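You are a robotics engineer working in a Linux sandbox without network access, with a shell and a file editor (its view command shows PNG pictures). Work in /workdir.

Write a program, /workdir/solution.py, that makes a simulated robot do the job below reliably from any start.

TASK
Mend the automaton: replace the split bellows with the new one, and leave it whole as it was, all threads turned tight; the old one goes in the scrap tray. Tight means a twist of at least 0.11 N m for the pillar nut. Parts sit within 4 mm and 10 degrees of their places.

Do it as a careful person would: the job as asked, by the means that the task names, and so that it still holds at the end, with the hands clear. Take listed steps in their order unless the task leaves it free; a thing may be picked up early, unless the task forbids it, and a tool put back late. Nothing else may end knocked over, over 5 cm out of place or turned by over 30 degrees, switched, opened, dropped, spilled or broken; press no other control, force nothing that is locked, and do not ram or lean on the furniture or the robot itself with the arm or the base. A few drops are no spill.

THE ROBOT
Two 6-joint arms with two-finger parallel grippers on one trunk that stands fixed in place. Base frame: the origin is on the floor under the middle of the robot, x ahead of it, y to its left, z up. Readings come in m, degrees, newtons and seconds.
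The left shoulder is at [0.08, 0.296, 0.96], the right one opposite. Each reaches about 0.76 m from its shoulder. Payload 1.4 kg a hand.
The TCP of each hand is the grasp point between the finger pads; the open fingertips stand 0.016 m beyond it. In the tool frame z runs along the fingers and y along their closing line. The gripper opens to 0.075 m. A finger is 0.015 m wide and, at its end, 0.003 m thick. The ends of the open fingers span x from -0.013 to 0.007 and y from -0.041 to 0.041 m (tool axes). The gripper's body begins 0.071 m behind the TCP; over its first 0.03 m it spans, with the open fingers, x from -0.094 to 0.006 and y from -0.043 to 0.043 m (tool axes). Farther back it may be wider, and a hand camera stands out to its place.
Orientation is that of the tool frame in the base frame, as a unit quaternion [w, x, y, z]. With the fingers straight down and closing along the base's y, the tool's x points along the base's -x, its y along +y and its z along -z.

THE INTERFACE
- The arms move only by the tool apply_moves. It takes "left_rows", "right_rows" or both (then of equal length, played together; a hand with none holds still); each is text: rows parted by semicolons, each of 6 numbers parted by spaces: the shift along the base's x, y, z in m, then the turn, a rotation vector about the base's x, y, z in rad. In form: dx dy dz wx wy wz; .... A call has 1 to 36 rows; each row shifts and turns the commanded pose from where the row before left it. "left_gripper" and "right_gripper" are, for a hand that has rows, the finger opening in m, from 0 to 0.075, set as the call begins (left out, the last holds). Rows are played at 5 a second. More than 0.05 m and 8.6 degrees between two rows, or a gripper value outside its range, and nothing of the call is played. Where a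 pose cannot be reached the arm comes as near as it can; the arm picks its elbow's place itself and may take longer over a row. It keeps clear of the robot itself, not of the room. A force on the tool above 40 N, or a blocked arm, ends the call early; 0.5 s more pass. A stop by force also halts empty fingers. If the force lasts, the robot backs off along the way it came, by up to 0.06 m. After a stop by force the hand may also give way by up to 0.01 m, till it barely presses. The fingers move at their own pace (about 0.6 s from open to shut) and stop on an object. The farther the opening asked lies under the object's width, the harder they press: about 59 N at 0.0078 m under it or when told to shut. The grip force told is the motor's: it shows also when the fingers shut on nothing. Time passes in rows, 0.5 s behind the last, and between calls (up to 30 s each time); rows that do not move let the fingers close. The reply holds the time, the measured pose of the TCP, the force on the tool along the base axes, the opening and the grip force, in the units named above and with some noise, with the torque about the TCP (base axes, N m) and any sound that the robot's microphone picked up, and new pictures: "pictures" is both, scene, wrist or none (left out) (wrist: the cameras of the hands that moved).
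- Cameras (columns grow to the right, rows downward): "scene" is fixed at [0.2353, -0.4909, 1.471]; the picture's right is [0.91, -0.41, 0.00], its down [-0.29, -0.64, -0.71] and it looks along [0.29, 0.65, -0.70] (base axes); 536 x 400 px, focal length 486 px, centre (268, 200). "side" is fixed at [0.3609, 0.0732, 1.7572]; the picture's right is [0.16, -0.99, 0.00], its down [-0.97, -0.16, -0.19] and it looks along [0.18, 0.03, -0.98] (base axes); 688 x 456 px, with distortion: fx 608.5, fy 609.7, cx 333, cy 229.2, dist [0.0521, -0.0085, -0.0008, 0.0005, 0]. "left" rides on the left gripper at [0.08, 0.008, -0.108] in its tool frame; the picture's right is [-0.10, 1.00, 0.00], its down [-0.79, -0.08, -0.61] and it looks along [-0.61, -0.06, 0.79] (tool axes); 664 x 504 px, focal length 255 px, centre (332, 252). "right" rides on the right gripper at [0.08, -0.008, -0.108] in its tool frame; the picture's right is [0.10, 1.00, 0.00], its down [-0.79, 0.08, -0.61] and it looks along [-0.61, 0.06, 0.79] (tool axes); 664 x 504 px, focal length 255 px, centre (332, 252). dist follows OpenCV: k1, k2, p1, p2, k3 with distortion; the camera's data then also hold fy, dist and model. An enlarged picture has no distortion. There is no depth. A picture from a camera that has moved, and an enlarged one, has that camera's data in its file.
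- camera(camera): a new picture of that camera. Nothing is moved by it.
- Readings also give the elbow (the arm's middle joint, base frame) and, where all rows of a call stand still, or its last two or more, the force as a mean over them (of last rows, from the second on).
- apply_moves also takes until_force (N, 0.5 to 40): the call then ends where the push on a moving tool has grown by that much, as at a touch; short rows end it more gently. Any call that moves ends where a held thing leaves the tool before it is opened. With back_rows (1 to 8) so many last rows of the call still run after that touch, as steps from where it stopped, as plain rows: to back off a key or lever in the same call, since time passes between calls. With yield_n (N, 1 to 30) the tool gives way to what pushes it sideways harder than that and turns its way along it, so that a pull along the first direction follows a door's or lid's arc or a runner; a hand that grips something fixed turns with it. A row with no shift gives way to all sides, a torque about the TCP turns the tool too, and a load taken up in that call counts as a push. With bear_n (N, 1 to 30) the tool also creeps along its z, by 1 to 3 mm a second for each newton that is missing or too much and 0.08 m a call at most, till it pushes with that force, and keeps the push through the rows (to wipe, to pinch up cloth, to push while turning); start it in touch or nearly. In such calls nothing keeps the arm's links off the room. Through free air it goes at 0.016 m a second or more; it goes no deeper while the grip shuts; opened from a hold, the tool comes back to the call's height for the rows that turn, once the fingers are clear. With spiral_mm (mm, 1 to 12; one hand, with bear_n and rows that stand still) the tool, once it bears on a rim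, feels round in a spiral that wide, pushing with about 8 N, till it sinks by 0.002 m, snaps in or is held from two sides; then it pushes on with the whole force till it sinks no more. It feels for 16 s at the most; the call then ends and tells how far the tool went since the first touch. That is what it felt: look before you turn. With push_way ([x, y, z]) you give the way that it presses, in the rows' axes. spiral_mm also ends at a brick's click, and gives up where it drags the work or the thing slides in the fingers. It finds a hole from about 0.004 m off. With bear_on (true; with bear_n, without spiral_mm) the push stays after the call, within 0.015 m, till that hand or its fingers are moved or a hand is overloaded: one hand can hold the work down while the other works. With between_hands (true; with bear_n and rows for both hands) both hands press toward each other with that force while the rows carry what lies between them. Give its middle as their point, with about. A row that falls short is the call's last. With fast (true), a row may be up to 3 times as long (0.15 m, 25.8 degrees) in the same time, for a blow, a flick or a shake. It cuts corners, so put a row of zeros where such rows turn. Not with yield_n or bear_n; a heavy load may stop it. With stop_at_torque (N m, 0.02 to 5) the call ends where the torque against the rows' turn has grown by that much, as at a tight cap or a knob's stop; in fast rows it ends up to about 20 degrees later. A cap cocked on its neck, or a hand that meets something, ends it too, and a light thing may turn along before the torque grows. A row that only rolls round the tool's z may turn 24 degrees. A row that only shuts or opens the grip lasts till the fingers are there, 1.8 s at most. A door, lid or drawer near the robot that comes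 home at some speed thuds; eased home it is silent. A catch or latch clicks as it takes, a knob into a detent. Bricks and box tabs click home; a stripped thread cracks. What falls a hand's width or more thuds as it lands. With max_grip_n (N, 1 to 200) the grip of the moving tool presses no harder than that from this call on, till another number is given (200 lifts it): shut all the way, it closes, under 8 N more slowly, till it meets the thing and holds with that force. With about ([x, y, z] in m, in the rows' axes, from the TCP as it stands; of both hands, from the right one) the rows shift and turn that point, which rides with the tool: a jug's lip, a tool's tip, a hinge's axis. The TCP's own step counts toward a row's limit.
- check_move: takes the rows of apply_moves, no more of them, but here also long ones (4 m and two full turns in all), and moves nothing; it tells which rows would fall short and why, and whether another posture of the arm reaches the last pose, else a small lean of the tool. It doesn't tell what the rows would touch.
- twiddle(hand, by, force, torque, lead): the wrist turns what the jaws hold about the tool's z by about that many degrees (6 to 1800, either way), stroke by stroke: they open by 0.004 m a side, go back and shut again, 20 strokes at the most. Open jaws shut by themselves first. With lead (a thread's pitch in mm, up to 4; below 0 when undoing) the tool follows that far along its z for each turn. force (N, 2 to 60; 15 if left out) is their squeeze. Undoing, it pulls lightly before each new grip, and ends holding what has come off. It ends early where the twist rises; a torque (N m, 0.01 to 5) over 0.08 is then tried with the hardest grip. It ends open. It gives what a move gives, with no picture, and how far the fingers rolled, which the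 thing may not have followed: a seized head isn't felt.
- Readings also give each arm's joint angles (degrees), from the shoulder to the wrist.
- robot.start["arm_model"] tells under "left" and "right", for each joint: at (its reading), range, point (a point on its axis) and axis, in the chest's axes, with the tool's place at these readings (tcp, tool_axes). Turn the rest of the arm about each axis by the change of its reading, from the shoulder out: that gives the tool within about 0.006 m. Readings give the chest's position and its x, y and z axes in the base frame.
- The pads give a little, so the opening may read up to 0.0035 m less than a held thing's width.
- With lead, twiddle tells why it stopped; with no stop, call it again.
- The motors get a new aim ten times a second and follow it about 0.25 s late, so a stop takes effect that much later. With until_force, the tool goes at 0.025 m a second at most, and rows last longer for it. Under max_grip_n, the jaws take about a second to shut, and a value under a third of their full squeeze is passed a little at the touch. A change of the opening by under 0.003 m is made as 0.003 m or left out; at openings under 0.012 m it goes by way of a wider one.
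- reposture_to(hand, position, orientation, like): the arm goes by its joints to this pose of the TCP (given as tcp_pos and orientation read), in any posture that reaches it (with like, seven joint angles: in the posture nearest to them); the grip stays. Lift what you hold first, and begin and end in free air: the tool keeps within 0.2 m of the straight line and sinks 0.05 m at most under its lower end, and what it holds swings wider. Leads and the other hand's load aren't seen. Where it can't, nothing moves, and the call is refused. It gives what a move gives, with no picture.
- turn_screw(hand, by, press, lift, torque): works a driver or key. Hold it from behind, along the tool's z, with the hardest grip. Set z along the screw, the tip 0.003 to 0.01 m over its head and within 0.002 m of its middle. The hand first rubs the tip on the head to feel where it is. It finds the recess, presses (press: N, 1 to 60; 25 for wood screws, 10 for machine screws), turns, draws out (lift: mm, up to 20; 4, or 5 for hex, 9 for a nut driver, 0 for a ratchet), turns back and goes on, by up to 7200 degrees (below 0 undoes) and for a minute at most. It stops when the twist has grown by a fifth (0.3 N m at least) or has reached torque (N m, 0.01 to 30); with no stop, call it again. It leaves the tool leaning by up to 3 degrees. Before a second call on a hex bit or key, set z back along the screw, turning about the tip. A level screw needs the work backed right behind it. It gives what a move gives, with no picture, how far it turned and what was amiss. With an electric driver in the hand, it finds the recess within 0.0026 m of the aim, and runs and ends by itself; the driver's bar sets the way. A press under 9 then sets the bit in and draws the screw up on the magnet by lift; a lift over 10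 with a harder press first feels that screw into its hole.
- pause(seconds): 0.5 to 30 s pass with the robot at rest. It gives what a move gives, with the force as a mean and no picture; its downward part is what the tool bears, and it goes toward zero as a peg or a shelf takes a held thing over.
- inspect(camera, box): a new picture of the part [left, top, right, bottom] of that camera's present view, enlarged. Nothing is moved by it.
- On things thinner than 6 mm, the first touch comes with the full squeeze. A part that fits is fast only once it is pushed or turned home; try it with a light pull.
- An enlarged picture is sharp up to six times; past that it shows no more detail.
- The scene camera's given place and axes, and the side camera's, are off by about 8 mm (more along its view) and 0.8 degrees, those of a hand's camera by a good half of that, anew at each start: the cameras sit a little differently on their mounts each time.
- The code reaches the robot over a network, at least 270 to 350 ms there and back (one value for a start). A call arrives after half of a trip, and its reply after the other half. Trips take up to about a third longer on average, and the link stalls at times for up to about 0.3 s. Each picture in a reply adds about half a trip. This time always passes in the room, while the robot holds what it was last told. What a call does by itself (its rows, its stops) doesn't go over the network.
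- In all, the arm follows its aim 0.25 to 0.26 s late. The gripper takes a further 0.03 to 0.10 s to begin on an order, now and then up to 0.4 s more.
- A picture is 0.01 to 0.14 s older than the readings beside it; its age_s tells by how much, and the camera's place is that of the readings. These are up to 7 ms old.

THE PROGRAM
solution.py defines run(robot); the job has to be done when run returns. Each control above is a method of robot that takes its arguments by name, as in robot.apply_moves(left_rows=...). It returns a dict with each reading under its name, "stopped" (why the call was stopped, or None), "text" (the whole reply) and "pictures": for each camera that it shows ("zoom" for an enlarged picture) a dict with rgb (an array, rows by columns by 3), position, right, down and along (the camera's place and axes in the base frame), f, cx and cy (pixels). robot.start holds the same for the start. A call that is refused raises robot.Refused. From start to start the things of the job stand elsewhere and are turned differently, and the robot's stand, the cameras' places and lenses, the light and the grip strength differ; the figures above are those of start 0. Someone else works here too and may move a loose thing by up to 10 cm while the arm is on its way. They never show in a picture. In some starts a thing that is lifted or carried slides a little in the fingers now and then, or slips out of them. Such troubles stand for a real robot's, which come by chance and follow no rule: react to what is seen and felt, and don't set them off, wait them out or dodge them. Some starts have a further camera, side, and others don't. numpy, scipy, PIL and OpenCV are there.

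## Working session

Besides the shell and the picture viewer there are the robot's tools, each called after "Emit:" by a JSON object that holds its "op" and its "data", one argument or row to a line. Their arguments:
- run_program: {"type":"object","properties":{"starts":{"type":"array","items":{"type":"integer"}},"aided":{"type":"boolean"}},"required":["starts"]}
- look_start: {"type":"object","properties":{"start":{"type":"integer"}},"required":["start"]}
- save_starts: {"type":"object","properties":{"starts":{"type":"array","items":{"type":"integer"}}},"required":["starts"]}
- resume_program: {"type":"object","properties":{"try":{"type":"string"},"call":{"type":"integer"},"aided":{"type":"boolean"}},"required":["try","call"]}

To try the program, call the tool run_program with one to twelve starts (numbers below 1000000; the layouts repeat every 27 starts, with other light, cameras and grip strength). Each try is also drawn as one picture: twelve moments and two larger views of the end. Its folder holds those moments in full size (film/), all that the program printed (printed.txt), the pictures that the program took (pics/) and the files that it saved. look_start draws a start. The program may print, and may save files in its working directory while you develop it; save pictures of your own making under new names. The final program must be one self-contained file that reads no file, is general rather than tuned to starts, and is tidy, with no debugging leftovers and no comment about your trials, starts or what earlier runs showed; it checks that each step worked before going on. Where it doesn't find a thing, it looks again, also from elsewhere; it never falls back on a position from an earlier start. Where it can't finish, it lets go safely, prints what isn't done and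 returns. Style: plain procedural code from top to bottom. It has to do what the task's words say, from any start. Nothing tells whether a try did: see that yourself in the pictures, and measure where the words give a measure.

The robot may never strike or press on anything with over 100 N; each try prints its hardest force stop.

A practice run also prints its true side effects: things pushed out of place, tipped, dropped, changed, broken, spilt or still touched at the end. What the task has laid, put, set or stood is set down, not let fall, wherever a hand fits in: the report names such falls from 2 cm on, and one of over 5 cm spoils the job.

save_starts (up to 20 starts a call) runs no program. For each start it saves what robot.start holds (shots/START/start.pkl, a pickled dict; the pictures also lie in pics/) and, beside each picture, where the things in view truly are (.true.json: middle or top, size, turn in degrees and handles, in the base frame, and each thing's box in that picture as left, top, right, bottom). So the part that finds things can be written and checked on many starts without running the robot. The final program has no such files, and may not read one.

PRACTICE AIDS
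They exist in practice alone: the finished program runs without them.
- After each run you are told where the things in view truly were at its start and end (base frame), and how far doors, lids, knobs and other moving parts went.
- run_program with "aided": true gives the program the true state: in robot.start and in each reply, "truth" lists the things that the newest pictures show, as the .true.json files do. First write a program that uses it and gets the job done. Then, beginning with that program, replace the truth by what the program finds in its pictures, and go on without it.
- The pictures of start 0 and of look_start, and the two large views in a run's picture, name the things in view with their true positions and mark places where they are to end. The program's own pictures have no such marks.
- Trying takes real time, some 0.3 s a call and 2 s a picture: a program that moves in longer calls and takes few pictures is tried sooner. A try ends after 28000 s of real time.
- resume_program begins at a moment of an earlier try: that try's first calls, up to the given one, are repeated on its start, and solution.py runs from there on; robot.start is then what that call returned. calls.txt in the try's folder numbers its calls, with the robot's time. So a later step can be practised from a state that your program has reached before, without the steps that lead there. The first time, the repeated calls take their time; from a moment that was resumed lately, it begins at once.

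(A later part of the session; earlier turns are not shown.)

```bash
cd /workdir && cat src/c_vision.py src/d_arm.py
```

```text
# ---------------------------------------------------------------- fitting edges in pictures

COLOUR_WEIGHT = np.array([2., 1., .7], np.float32)


def camera_pose(picture):
    return from_axes(picture['position'], [picture['right'], picture['down'], picture['along']])


def pixels(picture, points):
    centre = (picture['cx'] - .5, picture['cy'] - .5)
    return points[..., :2] / np.maximum(points[..., 2:], 1e-3) * picture['f'] + centre


def rays(picture, spots):
    centre = (picture['cx'] - .5, picture['cy'] - .5)
    return np.concatenate([(spots - centre) / picture['f'], np.ones_like(spots[..., :1])], -1)


def in_picture(picture, spots):
    height, width = picture['rgb'].shape[:2]
    return (spots > 4).all(-1) & (spots < (width - 5, height - 5)).all(-1)


def tones(picture):
    if 'tones' not in picture:
        light = cv2.GaussianBlur(picture['rgb'].astype(np.float32), (0, 0), .8) + 10
        red, green, blue = cv2.split(light)
        picture['tones'] = np.log(np.dstack([red / green, green / blue, light.mean(2) / 100]))
    return picture['tones']


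def sample(image, spots):
    spots = spots.astype(np.float32)
    return cv2.remap(image, spots[..., 0], spots[..., 1], cv2.INTER_LINEAR,
                     borderMode=cv2.BORDER_REPLICATE)


def cast(solids, ways):
    """The depth and the colour that rays from the origin meet."""
    depth = np.full(len(ways), 9.)
    colour = np.tile(TABLE, (len(ways), 1))
    for body in solids:
        slope = ways @ body['planes'][:, :3].T
        slope[np.abs(slope) < 1e-9] = 1e-9
        reach = -body['planes'][:, 3] / slope
        entries = np.where(slope < 0, reach, -9)
        entry = entries.max(1)
        hit = (entry < np.where(slope > 0, reach, 9).min(1)) & (entry > 0) & (entry < depth)
        depth[hit] = entry[hit]
        colour[hit] = body['colours'][entries[hit].argmax(1)]
    return depth, colour


def outline(solids, spacing):
    """Points on the silhouettes and creases that face the origin, with their directions."""
    points, ways = [], []
    for body in solids:
        front = np.einsum('ijk,ik->ij', body['normals'], body['ends'][:, 0]) < 0
        sharp = np.einsum('ik,ik->i', body['normals'][:, 0], body['normals'][:, 1]) < .6
        ends = body['ends'][(front[:, 0] != front[:, 1]) | (front[:, 0] & sharp)]
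        if body['fitted'] and len(ends):
            lengths = norm(ends[:, 1] - ends[:, 0])
            along = (ends[:, 1] - ends[:, 0]) / lengths[:, None]
            total = np.cumsum(lengths)
            marks = np.arange(spacing / 2, total[-1], spacing)
            edge = np.searchsorted(total, marks)
            points.append(ends[edge, 1] - along[edge] * (total[edge] - marks)[:, None])
            ways.append(along[edge])
    return np.vstack(points), np.vstack(ways)


def expected_edges(picture, solids, pose, others, spacing):
    """Visible edge points: in the thing's frame, as pixels, their normals and colour steps."""
    seen = placed(solids, pose)
    points, ways = outline(seen, spacing)
    spots = pixels(picture, points)
    along = pixels(picture, points + 1e-4 * ways) - spots
    normals = along[:, ::-1] * (1, -1) / np.maximum(norm(along), 1e-9)[:, None]
    keep = (points[:, 2] > .02) & in_picture(picture, spots)
    points, spots, normals = points[keep], spots[keep], normals[keep]
    before, on, after = [cast(seen + others, rays(picture, spots + side * normals))
                         for side in (-1.5, 0, 1.5)]
    steps = (after[1] - before[1]) * COLOUR_WEIGHT
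    keep = (on[0] > points[:, 2] - .0008) & (np.nan_to_num(norm(steps)) > .15)
    return apply(inv(pose), points[keep]), spots[keep], normals[keep], steps[keep]


def seek_edges(picture, spots, normals, steps, reach):
    """How far along each normal the expected colour step lies, and a weight for it."""
    offsets = np.arange(-reach - 2, reach + 3)
    lines = sample(tones(picture), spots[:, None] + normals[:, None] * offsets[:, None])
    rise = np.einsum('ijk,ik->ij', (lines[:, 2:] - lines[:, :-2]) * COLOUR_WEIGHT,
                     steps / norm(steps)[:, None] ** 2)
    middle = rise[:, 1:-1]
    peak = (middle >= rise[:, :-2]) & (middle >= rise[:, 2:])
    score = np.minimum(middle, .6) * np.exp(-.5 * (offsets[2:-2] / reach) ** 2) * peak
    best = score.argmax(1)
    a, b, c = [rise[np.arange(len(spots)), best + k] for k in range(3)]
    fraction = np.clip(.5 * (a - c) / np.minimum(a - 2 * b + c, -1e-6), -.5, .5)
    return offsets[best + 2] + fraction, (score.max(1) > .1) * np.minimum(norm(steps), .8)


def refine(pose, misses, weights, prior, spread):
    """Robust least squares for a pose that is known beforehand to within `spread`."""
    stiffness = 1 / np.square(spread)
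    for rounds in range(8):
        miss = misses(pose)
        slopes = np.array([misses(pose @ frame(e[:3], e[3:])) - miss
                           for e in np.eye(6) * 1e-5]).T / 1e-5
        weighted = slopes.T * .3 * weights / (1 + miss ** 2) ** (1 if rounds < 3 else 1.5)
        off = inv(prior) @ pose
        change = -np.linalg.solve(weighted @ slopes + np.diag(stiffness),
                                  weighted @ miss + np.r_[off[:3, 3], turn_of(off)] * stiffness)
        pose = pose @ frame(change[:3], change[3:])
    return pose


def fit(picture, solids, others, prior, spread, start, reaches, spacing, least=20):
    """A thing's pose in the camera's frame, and the share of its edges that are found."""
    pose = start
    for reach in reaches:
        points, spots, normals, steps = expected_edges(picture, solids, pose, others, spacing)
        if len(points) < least:
            return pose, 0
        scale = picture['f'] / np.median(apply(pose, points)[:, 2])
        span = reach * scale
        offsets, weights = seek_edges(picture, spots, normals, steps, int(max(3, span)))
        found = spots + normals * offsets[:, None]

        def misses(trial):
            return ((pixels(picture, apply(trial, points)) - found) * normals).sum(1) / max(.7, span / 4)

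        pose = refine(pose, misses, weights, prior, spread)
    close = np.abs(misses(pose)) * max(.7, span / 4) < max(1.05, .0005 * scale)
    return pose, np.average((weights > 0) & close, weights=np.minimum(norm(steps), .8) ** 2)


def match(image, trials, across, steps):
    """How well each column of trial places shows the expected colour steps."""
    rise = np.einsum('ijk,ik->ij', sample(image, trials + across) - sample(image, trials - across),
                     steps / norm(steps)[:, None] ** 2)
    return np.average(np.clip(rise, -.2, .5), axis=0, weights=np.minimum(norm(steps), .8))


def slide(picture, solids, others, prior, spread, reach, spacing):
    """Slide a thing's outline over the picture, as far as `reach`, to where it matches best."""
    points, spots, normals, steps = expected_edges(picture, solids, prior, others, spacing)
    if len(points) < 10:
        return prior, 0
    span = reach * picture['f'] / np.median(apply(prior, points)[:, 2])
    stride = max(2, span / 35)
    image = cv2.GaussianBlur(tones(picture), (0, 0), .75 * stride) * COLOUR_WEIGHT
    offsets = np.arange(-span, span + 1, stride)
    shifts = np.stack(np.meshgrid(offsets, offsets), -1).reshape(-1, 2)
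    middle = spots.mean(0)
    matches = []
    for roll in (-4, 0, 4):
        for scale in (.94, 1, 1.06):
            shape = scale * (spots - middle) @ upright((0, 0, 0), roll)[:2, :2].T + middle
            scores = match(image, shape[:, None] + shifts, stride * normals[:, None], steps)
            matches.append((scores.max(), shape + shifts[scores.argmax()]))
    score, found = max(matches, key=lambda pair: pair[0])
    size = max(4, span)
    return refine(prior, lambda trial: (pixels(picture, apply(trial, points)) - found).ravel() / size,
                  size ** 2 / 4, prior, spread), score


def unexplained(picture, known):
    """A wide picture's tones, balanced on the blue table and blank where known solids show."""
    image = tones(picture)
    bluest = image[image[..., 0] < np.percentile(image[..., 0], 25)]
    image = image - np.median(bluest, 0).astype(np.float32) + np.float32(TABLE)
    height, width = image.shape[:2]
    spots = np.stack(np.meshgrid(np.arange(0, width, 4), np.arange(0, height, 4)), -1) + 1.5
    hidden = cast(known, rays(picture, spots.reshape(-1, 2)))[0].reshape(spots.shape[:2]) < 9
    hidden = cv2.dilate(cv2.resize(hidden.astype(np.uint8), (width, height)), np.ones((7, 7)))
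    image[hidden > 0] = np.nan
    image[[0, -1]] = image[:, [0, -1]] = np.nan
    return image


def likeness(found, expected):
    return np.exp(-np.square((found - expected) / np.float32((.12, .16, .9))).sum(-1))


def comb(picture, view, solids, others, centre, reach, yaws, spacing):
    """The poses on the table round a place at which a thing's colours match best."""
    image = unexplained(picture, others)
    tiles = np.arange(-round(reach / .1), round(reach / .1) + 1) * .1
    shifts = np.array([(x, y, 0) for x in np.arange(-.05, .05, .004) for y in np.arange(-.05, .05, .004)])
    matches = []
    for tile in [np.add(centre, (x, y, 0)) for x in tiles for y in tiles]:
        for yaw in yaws:
            pose = inv(view) @ upright(tile, yaw)
            points, spots, normals, _ = expected_edges(picture, solids, pose, [], spacing)
            if len(points) < 15:
                continue
            trials = pixels(picture, apply(pose, points)[:, None] + shifts @ view[:3, :3])
            scores = 1
            for side in (-2.5 * normals, 2.5 * normals):
                colours = cast(placed(solids, pose), rays(picture, spots + side))[1]
                scores = scores * likeness(sample(image, trials + side[:, None]), colours[:, None])
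            scores = np.nan_to_num(scores, nan=.1).mean(0)
            matches.append((scores.max(), upright(tile + shifts[scores.argmax()], yaw)))
    best = []
    for score, pose in sorted(matches, key=lambda pair: -pair[0]):
        if len(best) < 3 and score > .1 and all(norm(pose[:3, 3] - other[:3, 3]) > .03 for other in best):
            best.append(pose)
            say('   comb %.2f' % score, mm(pose)[[0, 1, 5]])  #dev
    return best


# ---------------------------------------------------------------- the arms

JOINTS = [0, 1, 3, 4, 5, 6]
PINCH = frame((0, 0, .010))
WIDE_OPEN = .075


def grasp(position, yaw, tilt):
    """The tool's pose that pinches at a place, with the fingers leaning out along `yaw`."""
    return upright(position, yaw) @ frame(turn=(0, np.radians(180 - tilt), 0)) @ inv(PINCH)


def new_hand(job, side):
    start = job['robot'].start
    picture = start['pictures'][side]
    hand = dict(name=side, parent=None, arm=start['arm_model'][side], chest=start['chest position'],
                lens={key: picture[key] for key in ('f', 'cx', 'cy')}, marks=[])
    take_reply(hand, start)
    hand.update(command=hand['reading'], mount=inv(camera_pose(picture)) @ hand['reading'])
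    return hand


def take_reply(hand, reply):
    side = hand['name']
    w, x, y, z = reply[side + '_orientation']
    hand.update(reading=frame(reply[side + '_tcp_pos'], Rotation.from_quat([x, y, z, w]).as_rotvec()),
                joints=np.array(reply[side + '_joint angles'])[JOINTS],
                gap=reply[side + '_finger_gap'], force=np.array(reply[side + '_force']),
                torque=np.array(reply[side + '_torque']))
    hand['pose'] = changed(hand['reading'], error_at(hand, hand['joints']))
    hand['reply'] = {k: v for k, v in reply.items() if k not in ('pictures', 'truth', 'arm_model')}  #dev


def forward(hand, joints):
    """The tool's pose at these joint angles, and its Jacobian."""
    arm, pose = hand['arm'], frame(hand['chest'])
    axes, pivots = [], []
    for i, angle in zip(JOINTS, joints):
        axis, pivot = np.array(arm['axis'][i]) / norm(arm['axis'][i]), np.array(arm['point'][i])
        axes.append(pose[:3, :3] @ axis)
        pivots.append(apply(pose, pivot))
        pose = pose @ frame(pivot, axis * np.radians(angle - arm['at'][i])) @ frame(-pivot)
    pose = pose @ from_axes(arm['tcp'], arm['tool_axes'])
    return pose, np.c_[np.cross(axes, pose[:3, 3] - np.array(pivots)), axes].T


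def inverse(hand, goal, joints):
    """Joint angles for a pose and how far they stay from their limits (below 0: out of reach)."""
    low, high = np.array(hand['arm']['range'])[JOINTS].T
    low[2] = 16
    for _ in range(30):
        pose, jacobian = forward(hand, joints)
        miss = difference(pose, goal)
        if np.abs(miss).max() < 2e-4:
            return joints, np.minimum(joints - low, high - joints).min()
        step = np.degrees(np.linalg.solve(jacobian.T @ jacobian + 1e-5 * np.eye(6), jacobian.T @ miss))
        joints = np.clip(joints + step * min(1, 20 / np.abs(step).max()), low, high)
    return joints, -1


def posture(hand, joints):
    """How offsets of the joints, the shoulder and the tool would show at these joint angles."""
    pose, jacobian = forward(hand, joints)
    lever = pose[:3, 3] - np.add(hand['chest'], hand['arm']['point'][0])
    one, none, turn = np.eye(3), np.zeros((3, 3)), pose[:3, :3]
    shoulder = np.block([[one * .015, np.cross(one, lever).T * .025], [none, one * .025]])
    tool = np.block([[turn * .005, none], [none, turn * .01]])
    return dict(joints=joints, effects=np.c_[jacobian * .05, shoulder, tool], count=len(hand['marks']))


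def covariance(a, b):
    alike = np.exp(-.5 * np.sum(((a['joints'] - b['joints']) / (25, 25, 25, 25, 25, 50)) ** 2))
    lately = np.exp(-abs(a['count'] - b['count']) / 3)
    return a['effects'] @ b['effects'].T + np.diag(
        np.repeat([.003, .004], 3) ** 2 * alike + np.repeat([.0008, .002], 3) ** 2 * lately)


def add_mark(hand, true_pose):
    """Learn how far the readings are off from one more sighting of the hand's true pose."""
    marks = hand['marks']
    marks.append(dict(posture(hand, hand['joints']), error=difference(hand['reading'], true_pose)))
    table = np.block([[covariance(a, b) for b in marks[-40:]] for a in marks[-40:]])
    noise = np.diag(np.tile(np.repeat([.0002, .002], 3) ** 2, len(marks[-40:])))
    hand['shares'] = np.linalg.solve(table + noise, np.concatenate([m['error'] for m in marks[-40:]]))
    hand['pose'] = changed(hand['reading'], error_at(hand, hand['joints']))


def error_at(hand, joints):
    if not hand['marks']:
        return np.zeros(6)
    here = dict(posture(hand, joints), count=len(hand['marks']) - 1)
    return np.hstack([covariance(here, mark) for mark in hand['marks'][-40:]]) @ hand['shares']


def readings_for(hand, goals):
    """What the arm has to read at each of these true poses, and the least room at its joints."""
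    joints, readings, least = hand['joints'], [], np.inf
    for goal in goals:
        for _ in range(2):
            joints, room = inverse(hand, changed(goal, -error_at(hand, joints)), joints)
        readings.append(changed(goal, -error_at(hand, joints)))
        least = min(least, room)
    return readings, least


def play(job, hand, commands, gap=None, wait=0, rest=0, stride=.03, turn=7.5, **options):
    """Lead the commanded pose through these poses; True if nothing stopped the arm."""
    rows, last = [np.zeros(6)] * wait, hand['command']
    for command in commands:
        change = difference(last, command)
        count = int(np.ceil(max(norm(change[:3]) / stride, np.degrees(norm(change[3:])) / turn, .1)))
        rows += [change / count] * count
        last = command
    rows += [np.zeros(6)] * rest
    if gap is not None:
        options[hand['name'] + '_gripper'] = float(gap)
    for first in range(0, len(rows), 36):
        options[hand['name'] + '_rows'] = ';'.join(
            ' '.join('%.6f' % value for value in row) for row in rows[first:first + 36])
        reply = job['robot'].apply_moves(**options)
        take_reply(hand, reply)
        if reply['stopped'] or 'short by' in reply['text']:
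            say('STOP', reply['stopped'], [l for l in reply['text'].split('\n') if 'short by' in l])  #dev
            hand['command'] = hand['reading']
            return False
    hand['command'] = last
    return True


def travel(job, hand, *goals, **options):
    return play(job, hand, readings_for(hand, goals)[0], **options)


def nudge(job, hand, goal, share=1., **options):
    """Move the command by what the hand still lacks, which keeps up its lead on the soft arm."""
    lack = difference(hand['reading'], readings_for(hand, [goal])[0][0])
    return play(job, hand, [changed(hand['command'], share * lack)], **options)


def settle(job, hand, goal, within=.0006):
    for _ in range(6):
        lack = difference(hand['pose'], goal)
        if norm(lack[:2]) < within and abs(lack[2]) < 2 * within:
            return
        nudge(job, hand, goal, .6)


def set_fingers(job, hand, gap, force=30):
    return play(job, hand, [], gap=gap, rest=1, max_grip_n=force)
```

```bash
cd /workdir && cat src/e_sight.py src/g_job.py dev/hooks.py dev/mk.py
```

```text
# ---------------------------------------------------------------- looking with a hand's camera

GOOD_FIT = .7


def eye(hand):
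    return hand['pose'] @ inv(hand['mount'])


def zoom(job, hand, points):
    """An enlarged picture round some points that are given in the camera's frame."""
    whole = 2 * np.array([hand['lens']['cx'], hand['lens']['cy']])
    spots = np.clip(pixels(hand['lens'], points), 0, whole)
    low, high = spots.min(0), spots.max(0)
    size = whole * np.clip(((high - low + 16) / whole).max(), 1 / 6, 1)
    corner = np.clip((low + high - size) / 2, 0, whole - size)
    reply = job['robot'].inspect(camera=hand['name'], box=[int(v) for v in np.r_[corner, corner + size]])
    keep_picture(job, hand, reply)  #dev
    return reply['pictures']['zoom']


def fingertip_picture(job, hand):
    return zoom(job, hand, apply(hand['mount'], corners(.016, .054, (.004, .028), (.006, 0))))


def calibrate(hand, pictures):
    """Find the camera's true place on the hand from the two fingertips; True if they agree.

    The fingers are dark and stay where they are from picture to picture, so the
    brightest value of each pixel leaves them on a clean ground.
    """
    light = np.max([cv2.GaussianBlur(p['rgb'].mean(2).astype(np.float32), (0, 0), .7) for p in pictures], 0)
    mount, half = hand['mount'], hand['gap'] / 2 + .00185
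    offsets = np.arange(-.014, .014, .0001)
    tips = []
    for y in (-half, half):
        grid = apply(mount, (.006, y, .016) + offsets[None, :, None] * (0, 1, 0)
                     - offsets[:, None, None] * (.8, 0, .6))
        patch = sample(light, pixels(pictures[0], grid))
        level = (np.percentile(patch[-15:], 15) + np.percentile(patch[:100], 25)) / 2
        labels = cv2.connectedComponents((patch < level).astype(np.uint8))[1]
        if not labels[-1].any():
            return False
        rows, columns = np.nonzero(labels == np.bincount(labels[-1][labels[-1] > 0]).argmax())
        tips.append(grid[rows.min(), int(round(columns[rows < rows.min() + 5].mean()))])
    span = (tips[1] - tips[0]) @ mount[:3, :3]
    say('tips', span * 1000)  #dev
    if norm(span[::2]) > .0012 or abs(span[1] / (2 * half) - 1) > .11:
        return False
    hand['mount'] = mount.copy()
    hand['mount'][:3, 3] = np.mean(tips, 0) * 2 * half / norm(span) - mount[:3, :3] @ (.006, 0, .016)
    say('mount', mm(inv(mount) @ hand['mount']))  #dev
    return True


def in_view(job, hand, things):
    """The solids of these things and of the hand itself, in the camera's frame."""
    return solids_of(things, eye(hand)) + placed(hand_solids(hand['gap']), hand['mount'])


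def look_at(job, hand, thing, spread, reaches=(0,), least=80):
    """A thing's pose as seen now, or None.

    `spread` is how well its place and its turn are known, `reaches` how far off it
    is looked for, and `least` how many points of its edges have to be in view.
    """
    solids = solids_of(with_riders(job, thing), where(thing))
    others = in_view(job, hand, all_but(job, thing))
    prior = inv(eye(hand)) @ where(thing)
    spread = np.repeat(spread, 6 // len(spread))
    extent = points_of([body for body in solids if body['fitted']])
    spacing = norm(np.ptp(extent, axis=0)) / 100
    for reach in reaches:
        picture = zoom(job, hand, apply(prior, extent + np.sign(extent - extent.mean(0)) * (reach + .002)))
        start = slide(picture, solids, others, prior, spread, reach, 2 * spacing)[0] if reach else prior
        pose, quality = fit(picture, solids, others, prior, spread, start,
                            np.array([2.2, 1.4, .7, .4]) * max(spacing, .001), spacing, least)
        note_fit(job, hand, thing, picture, solids, others, prior, pose, quality, reach)  #dev
        if quality > GOOD_FIT:
            return eye(hand) @ pose
    return None


def sight_bed(job, hand, reaches=(0, .015)):
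    """Learn the hand's true pose from the bed, or the bed's new place if it was moved."""
    bed = job['things']['bed']
    seen = look_at(job, hand, bed, (.02, .1), reaches, 150)
    if seen is None:
        return False
    from_bed = inv(seen) @ hand['pose']
    surprise = np.abs(difference(hand['pose'], where(bed) @ from_bed))
    limit = .012 if len(hand['marks']) > 3 else .045
    if surprise[2] > limit:
        return False
    if norm(surprise[:2]) > limit or surprise[5] > 7 * limit:
        seen = levelled(seen, hand['pose'][:3, 3])
        put(bed, raised(seen, where(bed)[2, 3] - seen[2, 3]))
        say('BED MOVED', mm(where(bed)))  #dev
    add_mark(hand, where(bed) @ from_bed)
    return True


def sight_loose(job, hand, thing, reaches):
    """Learn where a thing stands on the table."""
    seen = look_at(job, hand, thing, (.01, .01, .006, .04, .04, .2), reaches)
    if seen is not None:
        put(thing, levelled(seen, hand['pose'][:3, 3]))
    return seen is not None


def locate(job, hand, thing, reaches):
    if rides_on(thing, job['things']['bed']):
        if not sight_bed(job, hand, reaches):
            raise Mishap('the bed is not where it was')
    elif not sight_loose(job, hand, thing, reaches):
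        raise Mishap(f"the {thing['name']} is not where it was")


def wide_picture(job, hand):
    return zoom(job, hand, corners(9, 9, (1,)))


def scan_table(job, hand):
    """Note which of the table's cells in view are bare."""
    picture = wide_picture(job, hand)
    image = unexplained(picture, in_view(job, hand, job['things'].values()))
    bare = likeness(sample(image, pixels(picture, apply(inv(eye(hand)), job['cells']))), TABLE)
    job['bare'] = np.where(np.isnan(bare), job['bare'], bare > .25)
    LOG[-1]['bare'] = job['bare']  #dev


# ---------------------------------------------------------------- the job

BENCH = np.array([.46, .05, .74])  # the part of the bench before the robot, where the search begins
ANY_YAW = range(0, 360, 15)


def new_job(robot):
    job = dict(robot=robot, things={})
    job['hands'] = [new_hand(job, side) for side in ('left', 'right')]
    bed = add_thing(job, 'bed', bed_solids(), frame(BENCH), yaws=range(-30, 31, 6))
    for name, solids, kind, place in (
            ('plate', plate_solids(), PLATE, (0, 0, PLATE_Z)),
            ('old bellows', bellows_solids(OLD_FOLDS), BELLOWS, (0, BELLOWS_Y, FLOOR_Z)),
            ('left nut', nut_solids(), NUT, (0, PILLAR_Y, NUT_Z)),
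            ('right nut', nut_solids(), NUT, (0, -PILLAR_Y, NUT_Z))):
        add_thing(job, name, solids, frame(place), bed, home=frame(place), **kind)
    add_thing(job, 'finch', finch_solids(), frame(), job['things']['plate'])
    return job


def calibrate_camera(job, hand):
    """Picture the fingertips before several grounds, on the way out to the side."""
    side, pictures = np.sign(hand['arm']['point'][0][1]), []
    for y, tilt in ((.13, 0), (.22, 0), (.33, 0), (.33, 15), (.22, 15), (.38, -8)):
        travel(job, hand, grasp((.3, side * y, .98), 0, tilt), gap=WIDE_OPEN, rest=1)
        pictures.append(fingertip_picture(job, hand))
        if len(pictures) >= 3 and calibrate(hand, pictures):
            return
    raise Mishap(f"the {hand['name']} camera doesn't show the fingertips")


def survey(job):
    left, right = job['hands']
    bed = job['things']['bed']
    calibrate_camera(job, right)
    calibrate_camera(job, left)
    find(job, left, bed, BENCH, .2, range(-30, 31, 6))
    sight_bed(job, left)
    middle = where(bed)[:3, 3]
    x, y = np.meshgrid(np.arange(.25, middle[0] + .15, .005), middle[1] + np.arange(-.25, .35, .005))
    job.update(cells=np.dstack([x, y, 0 * x + middle[2]]), bare=np.zeros(x.shape, bool))
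    for _, _ in zip(range(4), lookouts(job, left, middle + (0, .05, 0))):
        if sight_bed(job, left, (0, .04)):
            scan_table(job, left)
    new = add_thing(job, 'new bellows', bellows_solids(NEW_FOLDS), frame(),
                    home=job['things']['old bellows']['home'], **BELLOWS)
    find(job, left, new, middle + (0, .05, 0), .3, range(0, 180, 15))


def look_again(job, hand, thing):
    """After a mishap: lift the hand clear and find out where the thing and the bed are."""
    bed = job['things']['bed']
    if thing['parent'] is hand and not holds(hand, thing):
        put(thing, upright(np.r_[where(thing)[:2, 3], where(bed)[2, 3]], yaw_of(where(thing))))
    if thing['parent'] is not hand:
        set_fingers(job, hand, thing['opening'])
    draw_back(job, hand, .05)
    if not sight_bed(job, hand, (0, .04)):
        find(job, hand, bed, where(bed)[:3, 3], .2, yaw_of(where(bed)) + np.arange(-30, 31, 6))
    if thing['parent'] is None and not sight_loose(job, hand, thing, (0, .02)):
        find(job, hand, thing, np.r_[where(thing)[:2, 3], where(bed)[2, 3]], .2, ANY_YAW)


def lay_aside(job, hand, thing):
    """Take a nut or the plate off the automaton and stand it on the bare table."""
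    if thing['parent'] is None:
        return
    if thing['parent'] is not hand:
        (pick if thing['name'] == 'plate' else unscrew)(job, hand, thing)
    goal = choose_goal(job, hand, thing, bare_spots(job, thing))
    for _ in range(3):
        say('SPOT', mm(inv(where(job['things']['bed'])) @ goal))  #dev
        go(job, hand, raised(goal, .04) @ inv(thing['pose']))
        sight_bed(job, hand, (0,))
        scan_table(job, hand)
        spots = bare_spots(job, thing)
        if any(norm(spot[:3, 3] - goal[:3, 3]) < .001 for spot in spots):
            return set_down(job, hand, thing, goal)
        goal = choose_goal(job, hand, thing, spots)
    raise Mishap(f"there is no room for the {thing['name']}")


def scrap(job, hand, thing):
    """Put the old bellows in the tray."""
    middle = where(job['things']['bed'])[:3, 3]
    tray = job['things'].get('tray') or add_thing(job, 'tray', tray_solids(), frame())
    if thing['parent'] is not hand:
        for _ in lookouts(job, hand, middle - (0, .05, 0)):
            if sight_bed(job, hand, (.02, .05)):
                break
        find(job, hand, tray, middle - (0, .27, 0), .2, range(0, 180, 10))
        pick(job, hand, thing, [where(tray) @ upright((0, 0, .004), yaw) for yaw in ANY_YAW])
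    goals = [where(tray) @ upright((0, 0, .004), yaw) for yaw in ANY_YAW]
    inside = inv(where(tray)) @ choose_goal(job, hand, thing, handiest(hand, thing, goals))
    go(job, hand, raised(where(tray) @ inside, .045) @ inv(thing['pose']))
    if not sight_loose(job, hand, tray, (0, .02, .05)):
        find(job, hand, tray, where(tray)[:3, 3], .2, range(0, 180, 10))
    go(job, hand, raised(where(tray) @ inside, .04) @ inv(thing['pose']))
    set_down(job, hand, thing, where(tray) @ inside)
    if (np.abs(inv(where(tray)) @ where(thing))[:2, 3] > (.045, .03)).any():
        raise Mishap('the old bellows is not in the tray')


def put_in(job, hand, thing):
    """Put the new bellows or the plate in its place."""
    seats = [thing['home'] @ upright((0, 0, 0), yaw) for yaw in ((0,) if thing['name'] == 'plate' else (0, 180))]
    if thing['parent'] is not hand:
        pick(job, hand, thing, [where(job['things']['bed']) @ pose for pose in seats])
    seat(job, hand, thing, seats)
    check_seat(job, hand, thing)


def screw_on(job, hand, nut):
    """Set a nut on its stud, run it down and tighten it."""
    if nut['parent'] is None:
        pick(job, hand, nut)
    if nut['parent'] is hand:
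        seat(job, hand, nut, [nut['home'] @ upright((0, 0, 0), yaw) for yaw in ANY_YAW], THREAD)
        set_rise(nut, THREAD)
        draw_back(job, hand)
    begin_strokes(job, hand, nut, *nut['ends'][::-1])
    run_down(job, hand, nut)
    tighten(job, hand, nut)
    check_seat(job, hand, nut)


def persist(job, hand, step, thing):
    """Do a step, and after a mishap look again and take it up from where things are."""
    for attempts_left in range(4, -1, -1):
        try:
            job['tag'] = step.__name__  #dev
            say('=====', step.__name__, thing['name'], hand['reply']['time_s'])  #dev
            return step(job, hand, thing)
        except Mishap as mishap:
            say('MISHAP', mishap)  #dev
            tr(job, hand, thing)  #dev
            if not attempts_left:
                raise
            print(f'Trying again: {mishap}.')
            look_again(job, hand, thing)


def clear_hand(job, hand):
    """Stand what the hand still holds on the table, and take the hand away."""
    thing = load_of(job, hand)
    try:
        if thing and holds(hand, thing):
            lay_aside(job, hand, thing)
    except Mishap as mishap:
        print(f'While letting go: {mishap}.')
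    if thing and thing['parent'] is hand:
        put(thing, where(thing))
    try:
        park(job, hand)
    except Mishap as mishap:
        print(f'While drawing back: {mishap}.')


STEPS = (('left', lay_aside, 'left nut', 'take off the left nut'),
         ('left', lay_aside, 'right nut', 'take off the right nut'),
         ('left', lay_aside, 'plate', 'lift off the top plate'),
         ('right', scrap, 'old bellows', 'put the split bellows in the tray'),
         ('left', put_in, 'new bellows', 'put in the new bellows'),
         ('left', put_in, 'plate', 'put back the top plate'),
         ('left', screw_on, 'left nut', 'screw on the left nut'),
         ('left', screw_on, 'right nut', 'screw on the right nut'))


def run(robot):
    job = restore(robot) if 'STATE' in globals() else new_job(robot)  #dev
    if 'STATE' not in globals():  #dev
        survey(job)  #dev
    hands = {hand['name']: hand for hand in job['hands']}
    hand = hands[job.get('last', 'left')]
    try:
        for number, (side, step, name, _) in enumerate(STEPS):
            if number < job.get('done', 0):  #dev
                continue  #dev
            job.update(done=number, last=hand['name']); checkpoint(job, str(number))  #dev
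            if hand is not hands[side]:
                park(job, hand)
                hand = hands[side]
            persist(job, hand, step, job['things'][name])
    except (Mishap, robot.Refused) as mishap:
        say('GAVE UP', mishap)  #dev
        print(f'Stopped: {mishap}. Not done: ' + '; '.join(step[3] for step in STEPS[number:]) + '.')
    clear_hand(job, hand)
# ---- development hooks
import pickle, base64, zlib, time
np.set_printoptions(precision=2, suppress=True, linewidth=200)
LOG = []
def say(*a):
    with open('log.txt', 'a') as f: print(*a, file=f)
def mm(T): return np.r_[T[:3, 3] * 1000, np.degrees(turn_of(T))]
def md(e): return np.r_[e[:3] * 1000, np.degrees(e[3:])]
def keep_picture(job, hand, reply):
    p = reply['pictures']['zoom']
    LOG.append(dict(tag=job.get('tag', ''), jpg=cv2.imencode('.jpg', p['rgb'][:, :, ::-1], [1, 93])[1], pic={k: p[k] for k in ('f', 'cx', 'cy')},
        truth=reply.get('truth'), side=hand['name'], true=hand['pose'], mount=hand['mount'], gap=hand['gap'], read=hand['reading'], q=hand['joints'],
        things={n: (where(t), t['parent'] and t['parent']['name']) for n, t in job['things'].items()}))
def note_fit(job, hand, thing, picture, solids, others, prior, pose, quality, reach):
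    LOG[-1].update(thing=thing['name'], prior=prior, pose=pose, quality=quality, tag=LOG[-1]['tag'] + ' ' + thing['name'] + ' %.2f' % quality,
        spots=expected_edges(picture, solids, pose, others, .0007)[1].astype(np.float32))
    d = difference(eye(hand) @ prior, eye(hand) @ pose)
    if thing['name'] == 'bed': d = difference(hand['pose'], where(thing) @ inv(pose) @ hand['mount'])
    say('  #%d look %s %s q %.2f reach %g' % (len(LOG) - 1, hand['name'][0], thing['name'], quality, reach), md(d).round(1))
def state(job, hand, tag, thing=None):
    r = hand['reply']; n = hand['name']; B = inv(where(job['things']['bed'])); T = B @ hand['pose'] @ PINCH
    thing = thing or load_of(job, hand)
    say(' %-6s' % tag, 't', r['time_s'], 'pinch', (T[:3, 3] * 1000).round(1), 'yaw %.0f' % yaw_of(T), 'lag', md(difference(hand['reading'], hand['command']))[:3].round(1), 'F', r[n + '_force'], 'Tz', r[n + '_torque'][2], 'gap', hand['gap'],
        ('thing %s' % mm(B @ where(thing)).round(1)) if thing else '', [l for l in r['text'].split('\n') if 'sound' in l or 'heard' in l] or '')
TRUE = {'left nut': 'pillar nut', 'right nut': 'pillar nut', 'plate': 'top plate', 'old bellows': 'split bellows', 'new bellows': 'new bellows', 'bed': 'movement bed'}
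def tr(job, hand, thing):
    T = LOG[-1]['truth'] if LOG else None
    if T: say('    TR', [(t['name'][:9], t['centre'], t['yaw'], t['tilt']) for t in T if 'centre' in t and t['name'] in (TRUE.get(thing['name']), 'movement bed')])
def true_thing(job, n):
    t = [t for t in job['robot'].start['truth'] if t['name'] == n and 'centre' in t][0]
    return upright(np.r_[t['centre'][:2], .74], t['yaw'] + 90)
class Counter:
    def __init__(s, robot): s._r = robot; s.n = 0
    def __getattr__(s, k):
        v = getattr(s._r, k)
        if k in ('start', 'Refused'): return v
        def f(**kw):
            s.n += 1
            return v(**kw)
        return f
def checkpoint(job, name):
    r = job.pop('robot'); pickle.dump(job, open('ck_%s.pkl' % name, 'wb')); job['robot'] = r
    say('CHECKPOINT', name, 'call', r.n, 'wall', round(time.time() - T0)); pickle.dump(LOG, open('log.pkl', 'wb'))
def restore(robot):
    job = pickle.loads(zlib.decompress(base64.b64decode(STATE))); job['robot'] = robot
    for t in job['things'].values():
        k = t['name'].split()[-1]
        if k + '_solids' in globals() and k != 'bellows': t['solids'] = globals()[k + '_solids']()
        if k.upper() in ('NUT', 'PLATE', 'BELLOWS'): t.update({a: b for a, b in globals()[k.upper()].items() if a != 'tilts' or 'ends' not in t})
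        if k == 'bellows': t['solids'] = bellows_solids(NEW_FOLDS if 'new' in t['name'] else OLD_FOLDS)
    return job
_run = run
def run(robot):
    global T0; T0 = time.time()
    try: _run(Counter(robot))
    except Exception:
        import traceback; say(traceback.format_exc()); raise
    finally: pickle.dump(LOG, open('log.pkl', 'wb')); say('END wall', round(time.time() - T0))
"""mk.py [experiment.py|-] [checkpoint.pkl] -> solution.py ; mk.py final -> tidy build"""
import sys,glob,base64,zlib,subprocess
src=''.join(open(f).read() for f in sorted(glob.glob('/workdir/src/*.py')))
a=sys.argv[1:]
if a and a[0]=='final':
    src=''.join(l for l in src.splitlines(True) if not l.rstrip().endswith('#dev'))
else:
    if a and a[0]!='-': src+=open(a[0]).read()
    src+='\n'+open('/workdir/dev/hooks.py').read()
    if len(a)>1: src+='\nSTATE=%r\n'%base64.b64encode(zlib.compress(open(a[1],'rb').read()))
open('/workdir/solution.py','w').write(src)
subprocess.run(['python3','-c','import solution'],cwd='/workdir')
```

```bash
cd /workdir && cat src/f_moves.py
```

```text
# ---------------------------------------------------------------- finding a way

def clearance(solids, poses, things):
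    """How near some solids come to these things when they are taken to these poses."""
    points = edge_points(solids_of(things, np.eye(4)), .002)
    return min(distance_to(solids, apply(inv(pose), points)).min() for pose in poses)


def suits(job, hand, thing, pose):
    """Whether the open hand fits at a pose by this thing, and the arm reaches there and above it."""
    return (clearance(hand_solids(thing['opening']), [pose], all_but(job, thing)) > .0005
            and readings_for(hand, [pose, raised(pose, .08)])[1] > 3)


def bearing(hand, pose):
    """The yaw at which the fingers point straight away from the shoulder."""
    way = pose[:3, 3] - hand['chest'] - hand['arm']['point'][0]
    return np.degrees(np.arctan2(way[1], way[0]))


def awkwardness(hand, pose):
    return abs((yaw_of(pose) - bearing(hand, pose) + 180) % 360 - 180)


def load_of(job, hand):
    return next((thing for thing in job['things'].values() if thing['parent'] is hand), None)


def holds(hand, thing):
    return -.004 < hand['gap'] - thing['width'] < .004


def check_hold(job, hand):
    thing = load_of(job, hand)
    if thing and not holds(hand, thing):
        raise Mishap(f"the {thing['name']} has slipped out of the fingers")


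def carry(job, hand, *goals, **options):
    """Move through these poses; a heavy load keeps the lead that the command has on the arm."""
    thing = load_of(job, hand)
    lead = difference(hand['reading'], hand['command']) * bool(thing and thing['weight'])
    commands = [changed(reading, lead) for reading in readings_for(hand, goals)[0]]
    free = play(job, hand, commands, **options)
    check_hold(job, hand)
    if not free and norm(difference(hand['pose'], goals[-1])[:3]) > .02:
        raise Mishap(f"the {hand['name']} arm was stopped on its way")


def go(job, hand, goal, **options):
    """Move to a pose, over whatever stands in the way and no higher than that takes."""
    load = with_riders(job, hand)
    solids = hand_solids(hand['gap']) + solids_of(load, hand['pose'])
    table = where(job['things']['bed'])[2, 3]
    for height in np.arange(.035, .17, .01):
        start, end = [raised(pose, max(0, table + height - apply(pose, points_of(solids))[:, 2].min()))
                      for pose in (hand['pose'], goal)]
        way = [changed(start, share * difference(start, end)) for share in np.linspace(0, 1, 25)]
        if clearance(solids, way, all_but(job, hand)) > .015:
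            break
    carry(job, hand, start, *way[4::4], goal, stride=.015 if load else .03, rest=1, **options)


def park(job, hand):
    go(job, hand, grasp((.3, np.sign(hand['arm']['point'][0][1]) * .33, 1.), 0, 10))


def lookouts(job, hand, centre):
    """Take the hand to one place after another from which it overlooks a part of the table."""
    for x, y, tilt in ((-.09, 0, 20), (-.04, .12, 20), (-.04, -.12, 20), (-.12, .06, 0),
                       (.03, 0, 30), (-.12, -.06, 0), (0, .2, 30), (0, -.2, 30)):
        pose = grasp(np.maximum(centre + (x, y, .22), (.28, -1, 0)), 0, tilt)
        if readings_for(hand, [pose])[1] > 3:
            go(job, hand, pose, gap=WIDE_OPEN)
            yield pose


def find(job, hand, thing, centre, reach, yaws):
    """Search the table round a place for a thing, from several sides."""
    bed = job['things']['bed']
    solids = solids_of(with_riders(job, thing), where(thing))
    spacing = norm(np.ptp(points_of(solids), axis=0)) / 25
    for _ in lookouts(job, hand, centre):
        if thing is not bed:
            sight_bed(job, hand, (0, .04))
        picture, before = wide_picture(job, hand), where(thing)
        for pose in comb(picture, eye(hand), solids, in_view(job, hand, all_but(job, thing)),
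                         centre, reach, yaws, spacing):
            put(thing, pose)
            seen = look_at(job, hand, thing, (.02, .1), (.015,))
            if seen is not None:
                put(thing, levelled(seen, hand['pose'][:3, 3]))
                say('FOUND', thing['name'], mm(where(thing)))  #dev
                return
        put(thing, before)
    raise Mishap(f"the {thing['name']} can't be found")


def bare_spots(job, thing):
    """Poses on the bare table for a thing, the roomy and near ones first."""
    cells, size = job['cells'], norm(job['cells'][0, 1] - job['cells'][0, 0])
    clear = distance_to(solids_of(all_but(job, thing), np.eye(4)), cells.reshape(-1, 3) + (0, 0, .003))
    bare = cv2.medianBlur(job['bare'].astype(np.uint8), 3) & (clear.reshape(cells.shape[:2]) > 0)
    room = cv2.distanceTransform(np.pad(bare[1:-1, 1:-1], 1), cv2.DIST_L2, 5) * size
    rim, places, spots = edge_points(thing['solids'], .01), cells[::4, ::4].reshape(-1, 3), []
    for yaw in (0, -30, 30, -60, 60):
        pose = upright((0, 0, 0), yaw_of(where(thing)) + yaw)
        margins = sample(room, (apply(pose, rim)[:, None] + places - cells[0, 0])[..., :2] / size).min(0)
        costs = norm(places - where(thing)[:3, 3]) - 5 * np.minimum(margins, .04) + .001 * abs(yaw)
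        spots += [(cost, frame(place) @ pose)
                  for cost, place, margin in zip(costs, places, margins) if margin > .02]
    return [pose for _, pose in sorted(spots, key=lambda spot: spot[0])]


# ---------------------------------------------------------------- taking and placing

def choose_hold(job, hand, thing, goals):
    """The hand's pose on a thing that suits its present place and one of its goals, if any."""
    options = []
    for tilt in thing['tilts']:
        for yaw in thing['yaws']:
            hold = grasp(thing['pinch'], yaw, tilt)
            ends = [goal @ hold for goal in goals or [where(thing)]]
            for end in sorted(ends, key=lambda pose: awkwardness(hand, pose))[:3]:
                poses = (where(thing) @ hold, end)
                options.append((max(awkwardness(hand, pose) for pose in poses) + 3 * tilt, hold, poses))
    for _, hold, poses in sorted(options, key=lambda option: option[0])[:200]:
        if all(suits(job, hand, thing, pose) for pose in poses):
            return hold
    raise Mishap(f"the hand can't get at the {thing['name']}")


def choose_goal(job, hand, thing, goals):
    for goal in goals[:300]:
        if suits(job, hand, thing, goal @ inv(thing['pose'])):
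            return goal
    raise Mishap(f"the hand can't reach a place for the {thing['name']}")


def handiest(hand, thing, goals):
    return sorted(goals, key=lambda goal: awkwardness(hand, goal @ inv(thing['pose'])))


def reach_round(job, hand, thing, hold):
    """Bring the open fingers round a thing, looking again at each stage of the way."""
    go(job, hand, raised(where(thing) @ hold, .08), gap=thing['opening'])
    if not rides_on(thing, job['things']['bed']):
        sight_bed(job, hand, (0,))
    locate(job, hand, thing, (0, .015, .04))
    above = where(thing) @ hold
    carry(job, hand, raised(above, .07), raised(above, .025), stride=.015, rest=1)
    locate(job, hand, thing, (0, .015))
    settle(job, hand, raised(where(thing) @ hold, .02), .001)
    nudge(job, hand, where(thing) @ hold, stride=.007)
    locate(job, hand, thing, (0, .008))
    settle(job, hand, where(thing) @ hold)
    state(job, hand, 'round', thing)  #dev


def sink(job, hand, goal, steer=.4, lead=None):
    """Lower the hand toward a pose till it bears on something; gives the lead it had in free air."""
    if lead is None:
        lead = hand['command'][2, 3] - hand['reading'][2, 3]
    while (hand['command'][2, 3] - hand['reading'][2, 3] > lead - .005
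           and hand['pose'][2, 3] > goal[2, 3] - .012):
        change = steer * difference(hand['pose'], goal)
        change[2] = -.002
        free = play(job, hand, [changed(hand['command'], change)])
        state(job, hand, 'sink')  #dev
        check_hold(job, hand)
        if not free:
            break
    return lead


def take_hold(job, hand, thing):
    if not holds(hand, thing):
        raise Mishap(f"the fingers have missed the {thing['name']}")
    put(thing, where(thing), hand)
    thing['pose'][1, 3] -= apply(thing['pose'], thing['pinch'])[1]


def lift(job, hand, thing):
    start = hand['pose']
    for height in (.008, .016, .024, .032):
        nudge(job, hand, raised(start, height), stride=.004, rest=2)
        state(job, hand, 'lift')  #dev
        check_hold(job, hand)
        if hand['force'][2] < -5 - thing['weight']:
            travel(job, hand, start, stride=.004)
            set_fingers(job, hand, thing['opening'])
            put(thing, where(thing), job['things']['bed'])
            raise Mishap(f"the {thing['name']} is stuck")


def pick(job, hand, thing, goals=()):
    hold = choose_hold(job, hand, thing, goals)
    reach_round(job, hand, thing, hold)
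    if thing['parent'] is None and thing['pinch'][2] < .008:
        sink(job, hand, where(thing) @ hold)
    set_fingers(job, hand, 0, thing['force'])
    state(job, hand, 'closed', thing)  #dev
    take_hold(job, hand, thing)
    lift(job, hand, thing)


def sight_load(job, hand, thing):
    """Learn how a thing lies in the fingers now."""
    seen = look_at(job, hand, thing, (.001, .03))
    if seen is None:
        seen = look_at(job, hand, thing, (.004, .15), (.004, .012))
    if seen is not None:
        put(thing, seen, hand)
    tr(job, hand, thing)  #dev


def release(job, hand, thing, parent=None):
    """Take the strain out of the arm, then open the fingers."""
    play(job, hand, [raised(hand['reading'], -.001)], stride=.004)
    put(thing, where(thing), parent)
    set_fingers(job, hand, thing['opening'])
    state(job, hand, 'open', thing)  #dev


def draw_back(job, hand, height=.03):
    carry(job, hand, raised(hand['pose'], height), stride=.01, rest=1)


def set_down(job, hand, thing, goal):
    """Stand a thing on the table or in the tray, and see that it stands."""
    sight_load(job, hand, thing)
    pose = goal @ inv(thing['pose'])
    carry(job, hand, raised(pose, .012), stride=.008)
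    sink(job, hand, pose)
    release(job, hand, thing)
    put(thing, levelled(where(thing), hand['pose'][:3, 3]))
    draw_back(job, hand)
    locate(job, hand, thing, (0, .015))


def wiggle(job, hand, radius):
    """Lead the hand round a small circle, so that what it bears on can find its way in."""
    middle = hand['command']
    ring = [changed(middle, np.r_[np.cos(a), np.sin(a), 0, 0, 0, 8 * np.sin(2 * a)] * radius)
            for a in np.arange(13) * np.pi / 6]
    play(job, hand, ring + [middle])
    state(job, hand, 'wiggle')  #dev
    check_hold(job, hand)


def seat(job, hand, thing, seats, proud=0.):
    """Lower a held thing over its guide into one of its seats on the bed, and let go of it."""
    bed = job['things']['bed']
    goals = handiest(hand, thing, [where(bed) @ pose for pose in seats])
    home = inv(where(bed)) @ choose_goal(job, hand, thing, goals)

    def over(height):
        return raised(where(bed) @ home, height) @ inv(thing['pose'])

    go(job, hand, over(thing['entry'] + .03))
    locate(job, hand, bed, (0, .015, .04))
    sight_load(job, hand, thing)
    carry(job, hand, over(thing['entry'] + .025), over(thing['entry'] + .01), stride=.008)
    locate(job, hand, bed, (0, .015))
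    sight_load(job, hand, thing)
    for height in np.linspace(.006, .002, 7):
        nudge(job, hand, over(thing['entry'] + height), .7)
        check_hold(job, hand)
        locate(job, hand, bed, (0, .015))
        miss = difference(where(thing), where(bed) @ home)
        state(job, hand, 'aim', thing)  #dev
        if norm(miss[:2]) + .05 * abs(miss[5]) < .0008:
            break
    lead = sink(job, hand, over(proud))
    for radius in (.002, .003, .004, .005, None):
        if hand['pose'][2, 3] < over(proud + .003)[2, 3]:
            break
        if radius is None:
            nudge(job, hand, over(thing['entry'] + .025), stride=.004)
            raise Mishap(f"the {thing['name']} won't go into its place")
        wiggle(job, hand, radius)
        sink(job, hand, over(proud), 0, lead)
    release(job, hand, thing, bed)
    thing['pose'] = raised(home, proud)


def check_seat(job, hand, thing):
    """See from above that a thing lies in its seat."""
    draw_back(job, hand)
    locate(job, hand, job['things']['bed'], (0, .015))
    seen = look_at(job, hand, thing, (.003, .1), (0, .008))
    tr(job, hand, thing)  #dev
    if seen is None:
        raise Mishap(f"the {thing['name']} isn't seen in its place")
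    miss = difference(where(thing), seen)
    if norm(miss[:3]) > .003 or norm(miss[3:]) > np.radians(5):
        put(thing, seen)
        raise Mishap(f"the {thing['name']} doesn't lie right")


# ---------------------------------------------------------------- the nuts

def plan_strokes(job, hand, nut):
    """Choose the tilt and the two end yaws of the strokes at a nut: wide, upright and handy."""
    handy = bearing(hand, where(nut)) - yaw_of(where(nut))
    yaws = handy + np.arange(-70, 81, 10)
    plans = []
    for tilt in NUT['tilts']:
        good = [suits(job, hand, nut, where(nut) @ grasp(nut['pinch'], yaw, tilt)) for yaw in yaws]
        plans += [(yaws[b] - yaws[a] - 4 * tilt - .2 * abs((yaws[a] + yaws[b]) / 2 - handy), tilt, yaws[a], yaws[b])
                  for b in range(len(yaws)) for a in range(max(0, b - 11), b - 3) if all(good[a:b + 1])]
    if not plans:
        raise Mishap(f"the hand can't turn the {nut['name']}")
    nut.update(tilts=max(plans)[1:2], ends=max(plans)[2:])
    say('PLAN', max(plans))  #dev


def on_nut(nut, yaw):
    return grasp(nut['pinch'], yaw, nut['tilts'][0])


def swing(job, hand, nut, start, end, gap, force=30, **options):
    """Shut or open the fingers, then swing the hand round the nut's axis."""
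    yaws = np.linspace(start, end, int(abs(end - start) / 20.5) + 2)[1:]
    return travel(job, hand, *[where(nut) @ on_nut(nut, yaw) for yaw in yaws], gap=gap,
                  wait=2 if gap else 4, max_grip_n=force, fast=True, turn=25, **options)


def set_rise(nut, rise):
    nut['pose'] = raised(nut['home'], np.clip(rise, 0, THREAD))


def measure_rise(job, hand, nut):
    """How far a nut stands above the plate, as seen between the open fingers."""
    locate(job, hand, nut, (0, .008))
    seen = look_at(job, hand, nut, (.0004, .0004, .003, .01, .01, .01), (0, .003))
    rise = (where(nut) if seen is None else seen)[2, 3] - (where(nut['parent']) @ nut['home'])[2, 3]
    say('  rise %.2f (thought %.2f)' % (rise * 1000, (nut['pose'][2, 3] - NUT_Z) * 1000))  #dev
    tr(job, hand, nut)  #dev
    set_rise(nut, rise)
    return rise


def begin_strokes(job, hand, nut, start, end):
    """Learn the hand's true pose along the stroke, then set the fingers round the nut."""
    go(job, hand, raised(where(nut) @ on_nut(nut, end), .08), gap=nut['opening'])
    locate(job, hand, nut, (0, .015, .04))
    for yaw in (end, (start + end) / 2):
        carry(job, hand, raised(where(nut) @ on_nut(nut, yaw), .03), rest=1)
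        sight_bed(job, hand)
    reach_round(job, hand, nut, on_nut(nut, start))
    for a, b in ((start, end), (end, start)):
        swing(job, hand, nut, a, b, nut['opening'], rest=1)
        sight_bed(job, hand)


def unscrew(job, hand, nut):
    """Turn a nut off its thread and lift it from the stud."""
    plan_strokes(job, hand, nut)
    start, end = nut['ends']
    step = (end - start) / 360 * PITCH
    begin_strokes(job, hand, nut, start, end)
    for _ in range(8):
        rise = measure_rise(job, hand, nut)
        lack = THREAD + 1.2 * PITCH - min(rise, THREAD)
        for left in range(int(min(lack, 3 * PITCH) / step), -1, -1):
            if not swing(job, hand, nut, start, end, 0) or not holds(hand, nut):
                raise Mishap(f"the {nut['name']} can't be turned")
            rise += step
            set_rise(nut, rise)
            if lack < 3 * PITCH and not left:
                take_hold(job, hand, nut)
                return lift(job, hand, nut)
            swing(job, hand, nut, end, start, nut['opening'])
    raise Mishap(f"the {nut['name']} doesn't come off")


def run_down(job, hand, nut):
    """Turn a nut down its thread till it meets the plate."""
    end, start = nut['ends']
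    step = (start - end) / 360 * PITCH
    rise = measure_rise(job, hand, nut)
    for _ in range(8):
        for _ in range(int(3 * PITCH / step)):
            set_rise(nut, rise - .001)
            free = swing(job, hand, nut, start, end, 0, 20, stop_at_torque=.15)
            state(job, hand, 'cw', nut)  #dev
            rise -= step
            swing(job, hand, nut, yaw_of(inv(where(nut)) @ hand['pose']), start, nut['opening'])
            if not free:
                break
        set_rise(nut, rise)
        rise = measure_rise(job, hand, nut)
        if not free and rise < .0015:
            return set_rise(nut, 0)
    raise Mishap(f"the {nut['name']} doesn't run down its thread")


def tighten(job, hand, nut):
    """Turn a nut on in small steps till the twist is well over what counts as tight."""
    end, start = nut['ends']
    for _ in range(5):
        set_fingers(job, hand, 0)
        twists = [0]
        for yaw in np.arange(start, end, -3)[1:]:
            travel(job, hand, where(nut) @ on_nut(nut, yaw), rest=2)
            state(job, hand, 'tight', nut)  #dev
            twists.append(hand['torque'][2])
            if holds(hand, nut) and min(twists[-2:]) > .25:
                set_fingers(job, hand, nut['opening'])
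                return
        swing(job, hand, nut, yaw, start, nut['opening'])
    raise Mishap(f"the {nut['name']} doesn't get tight")
```

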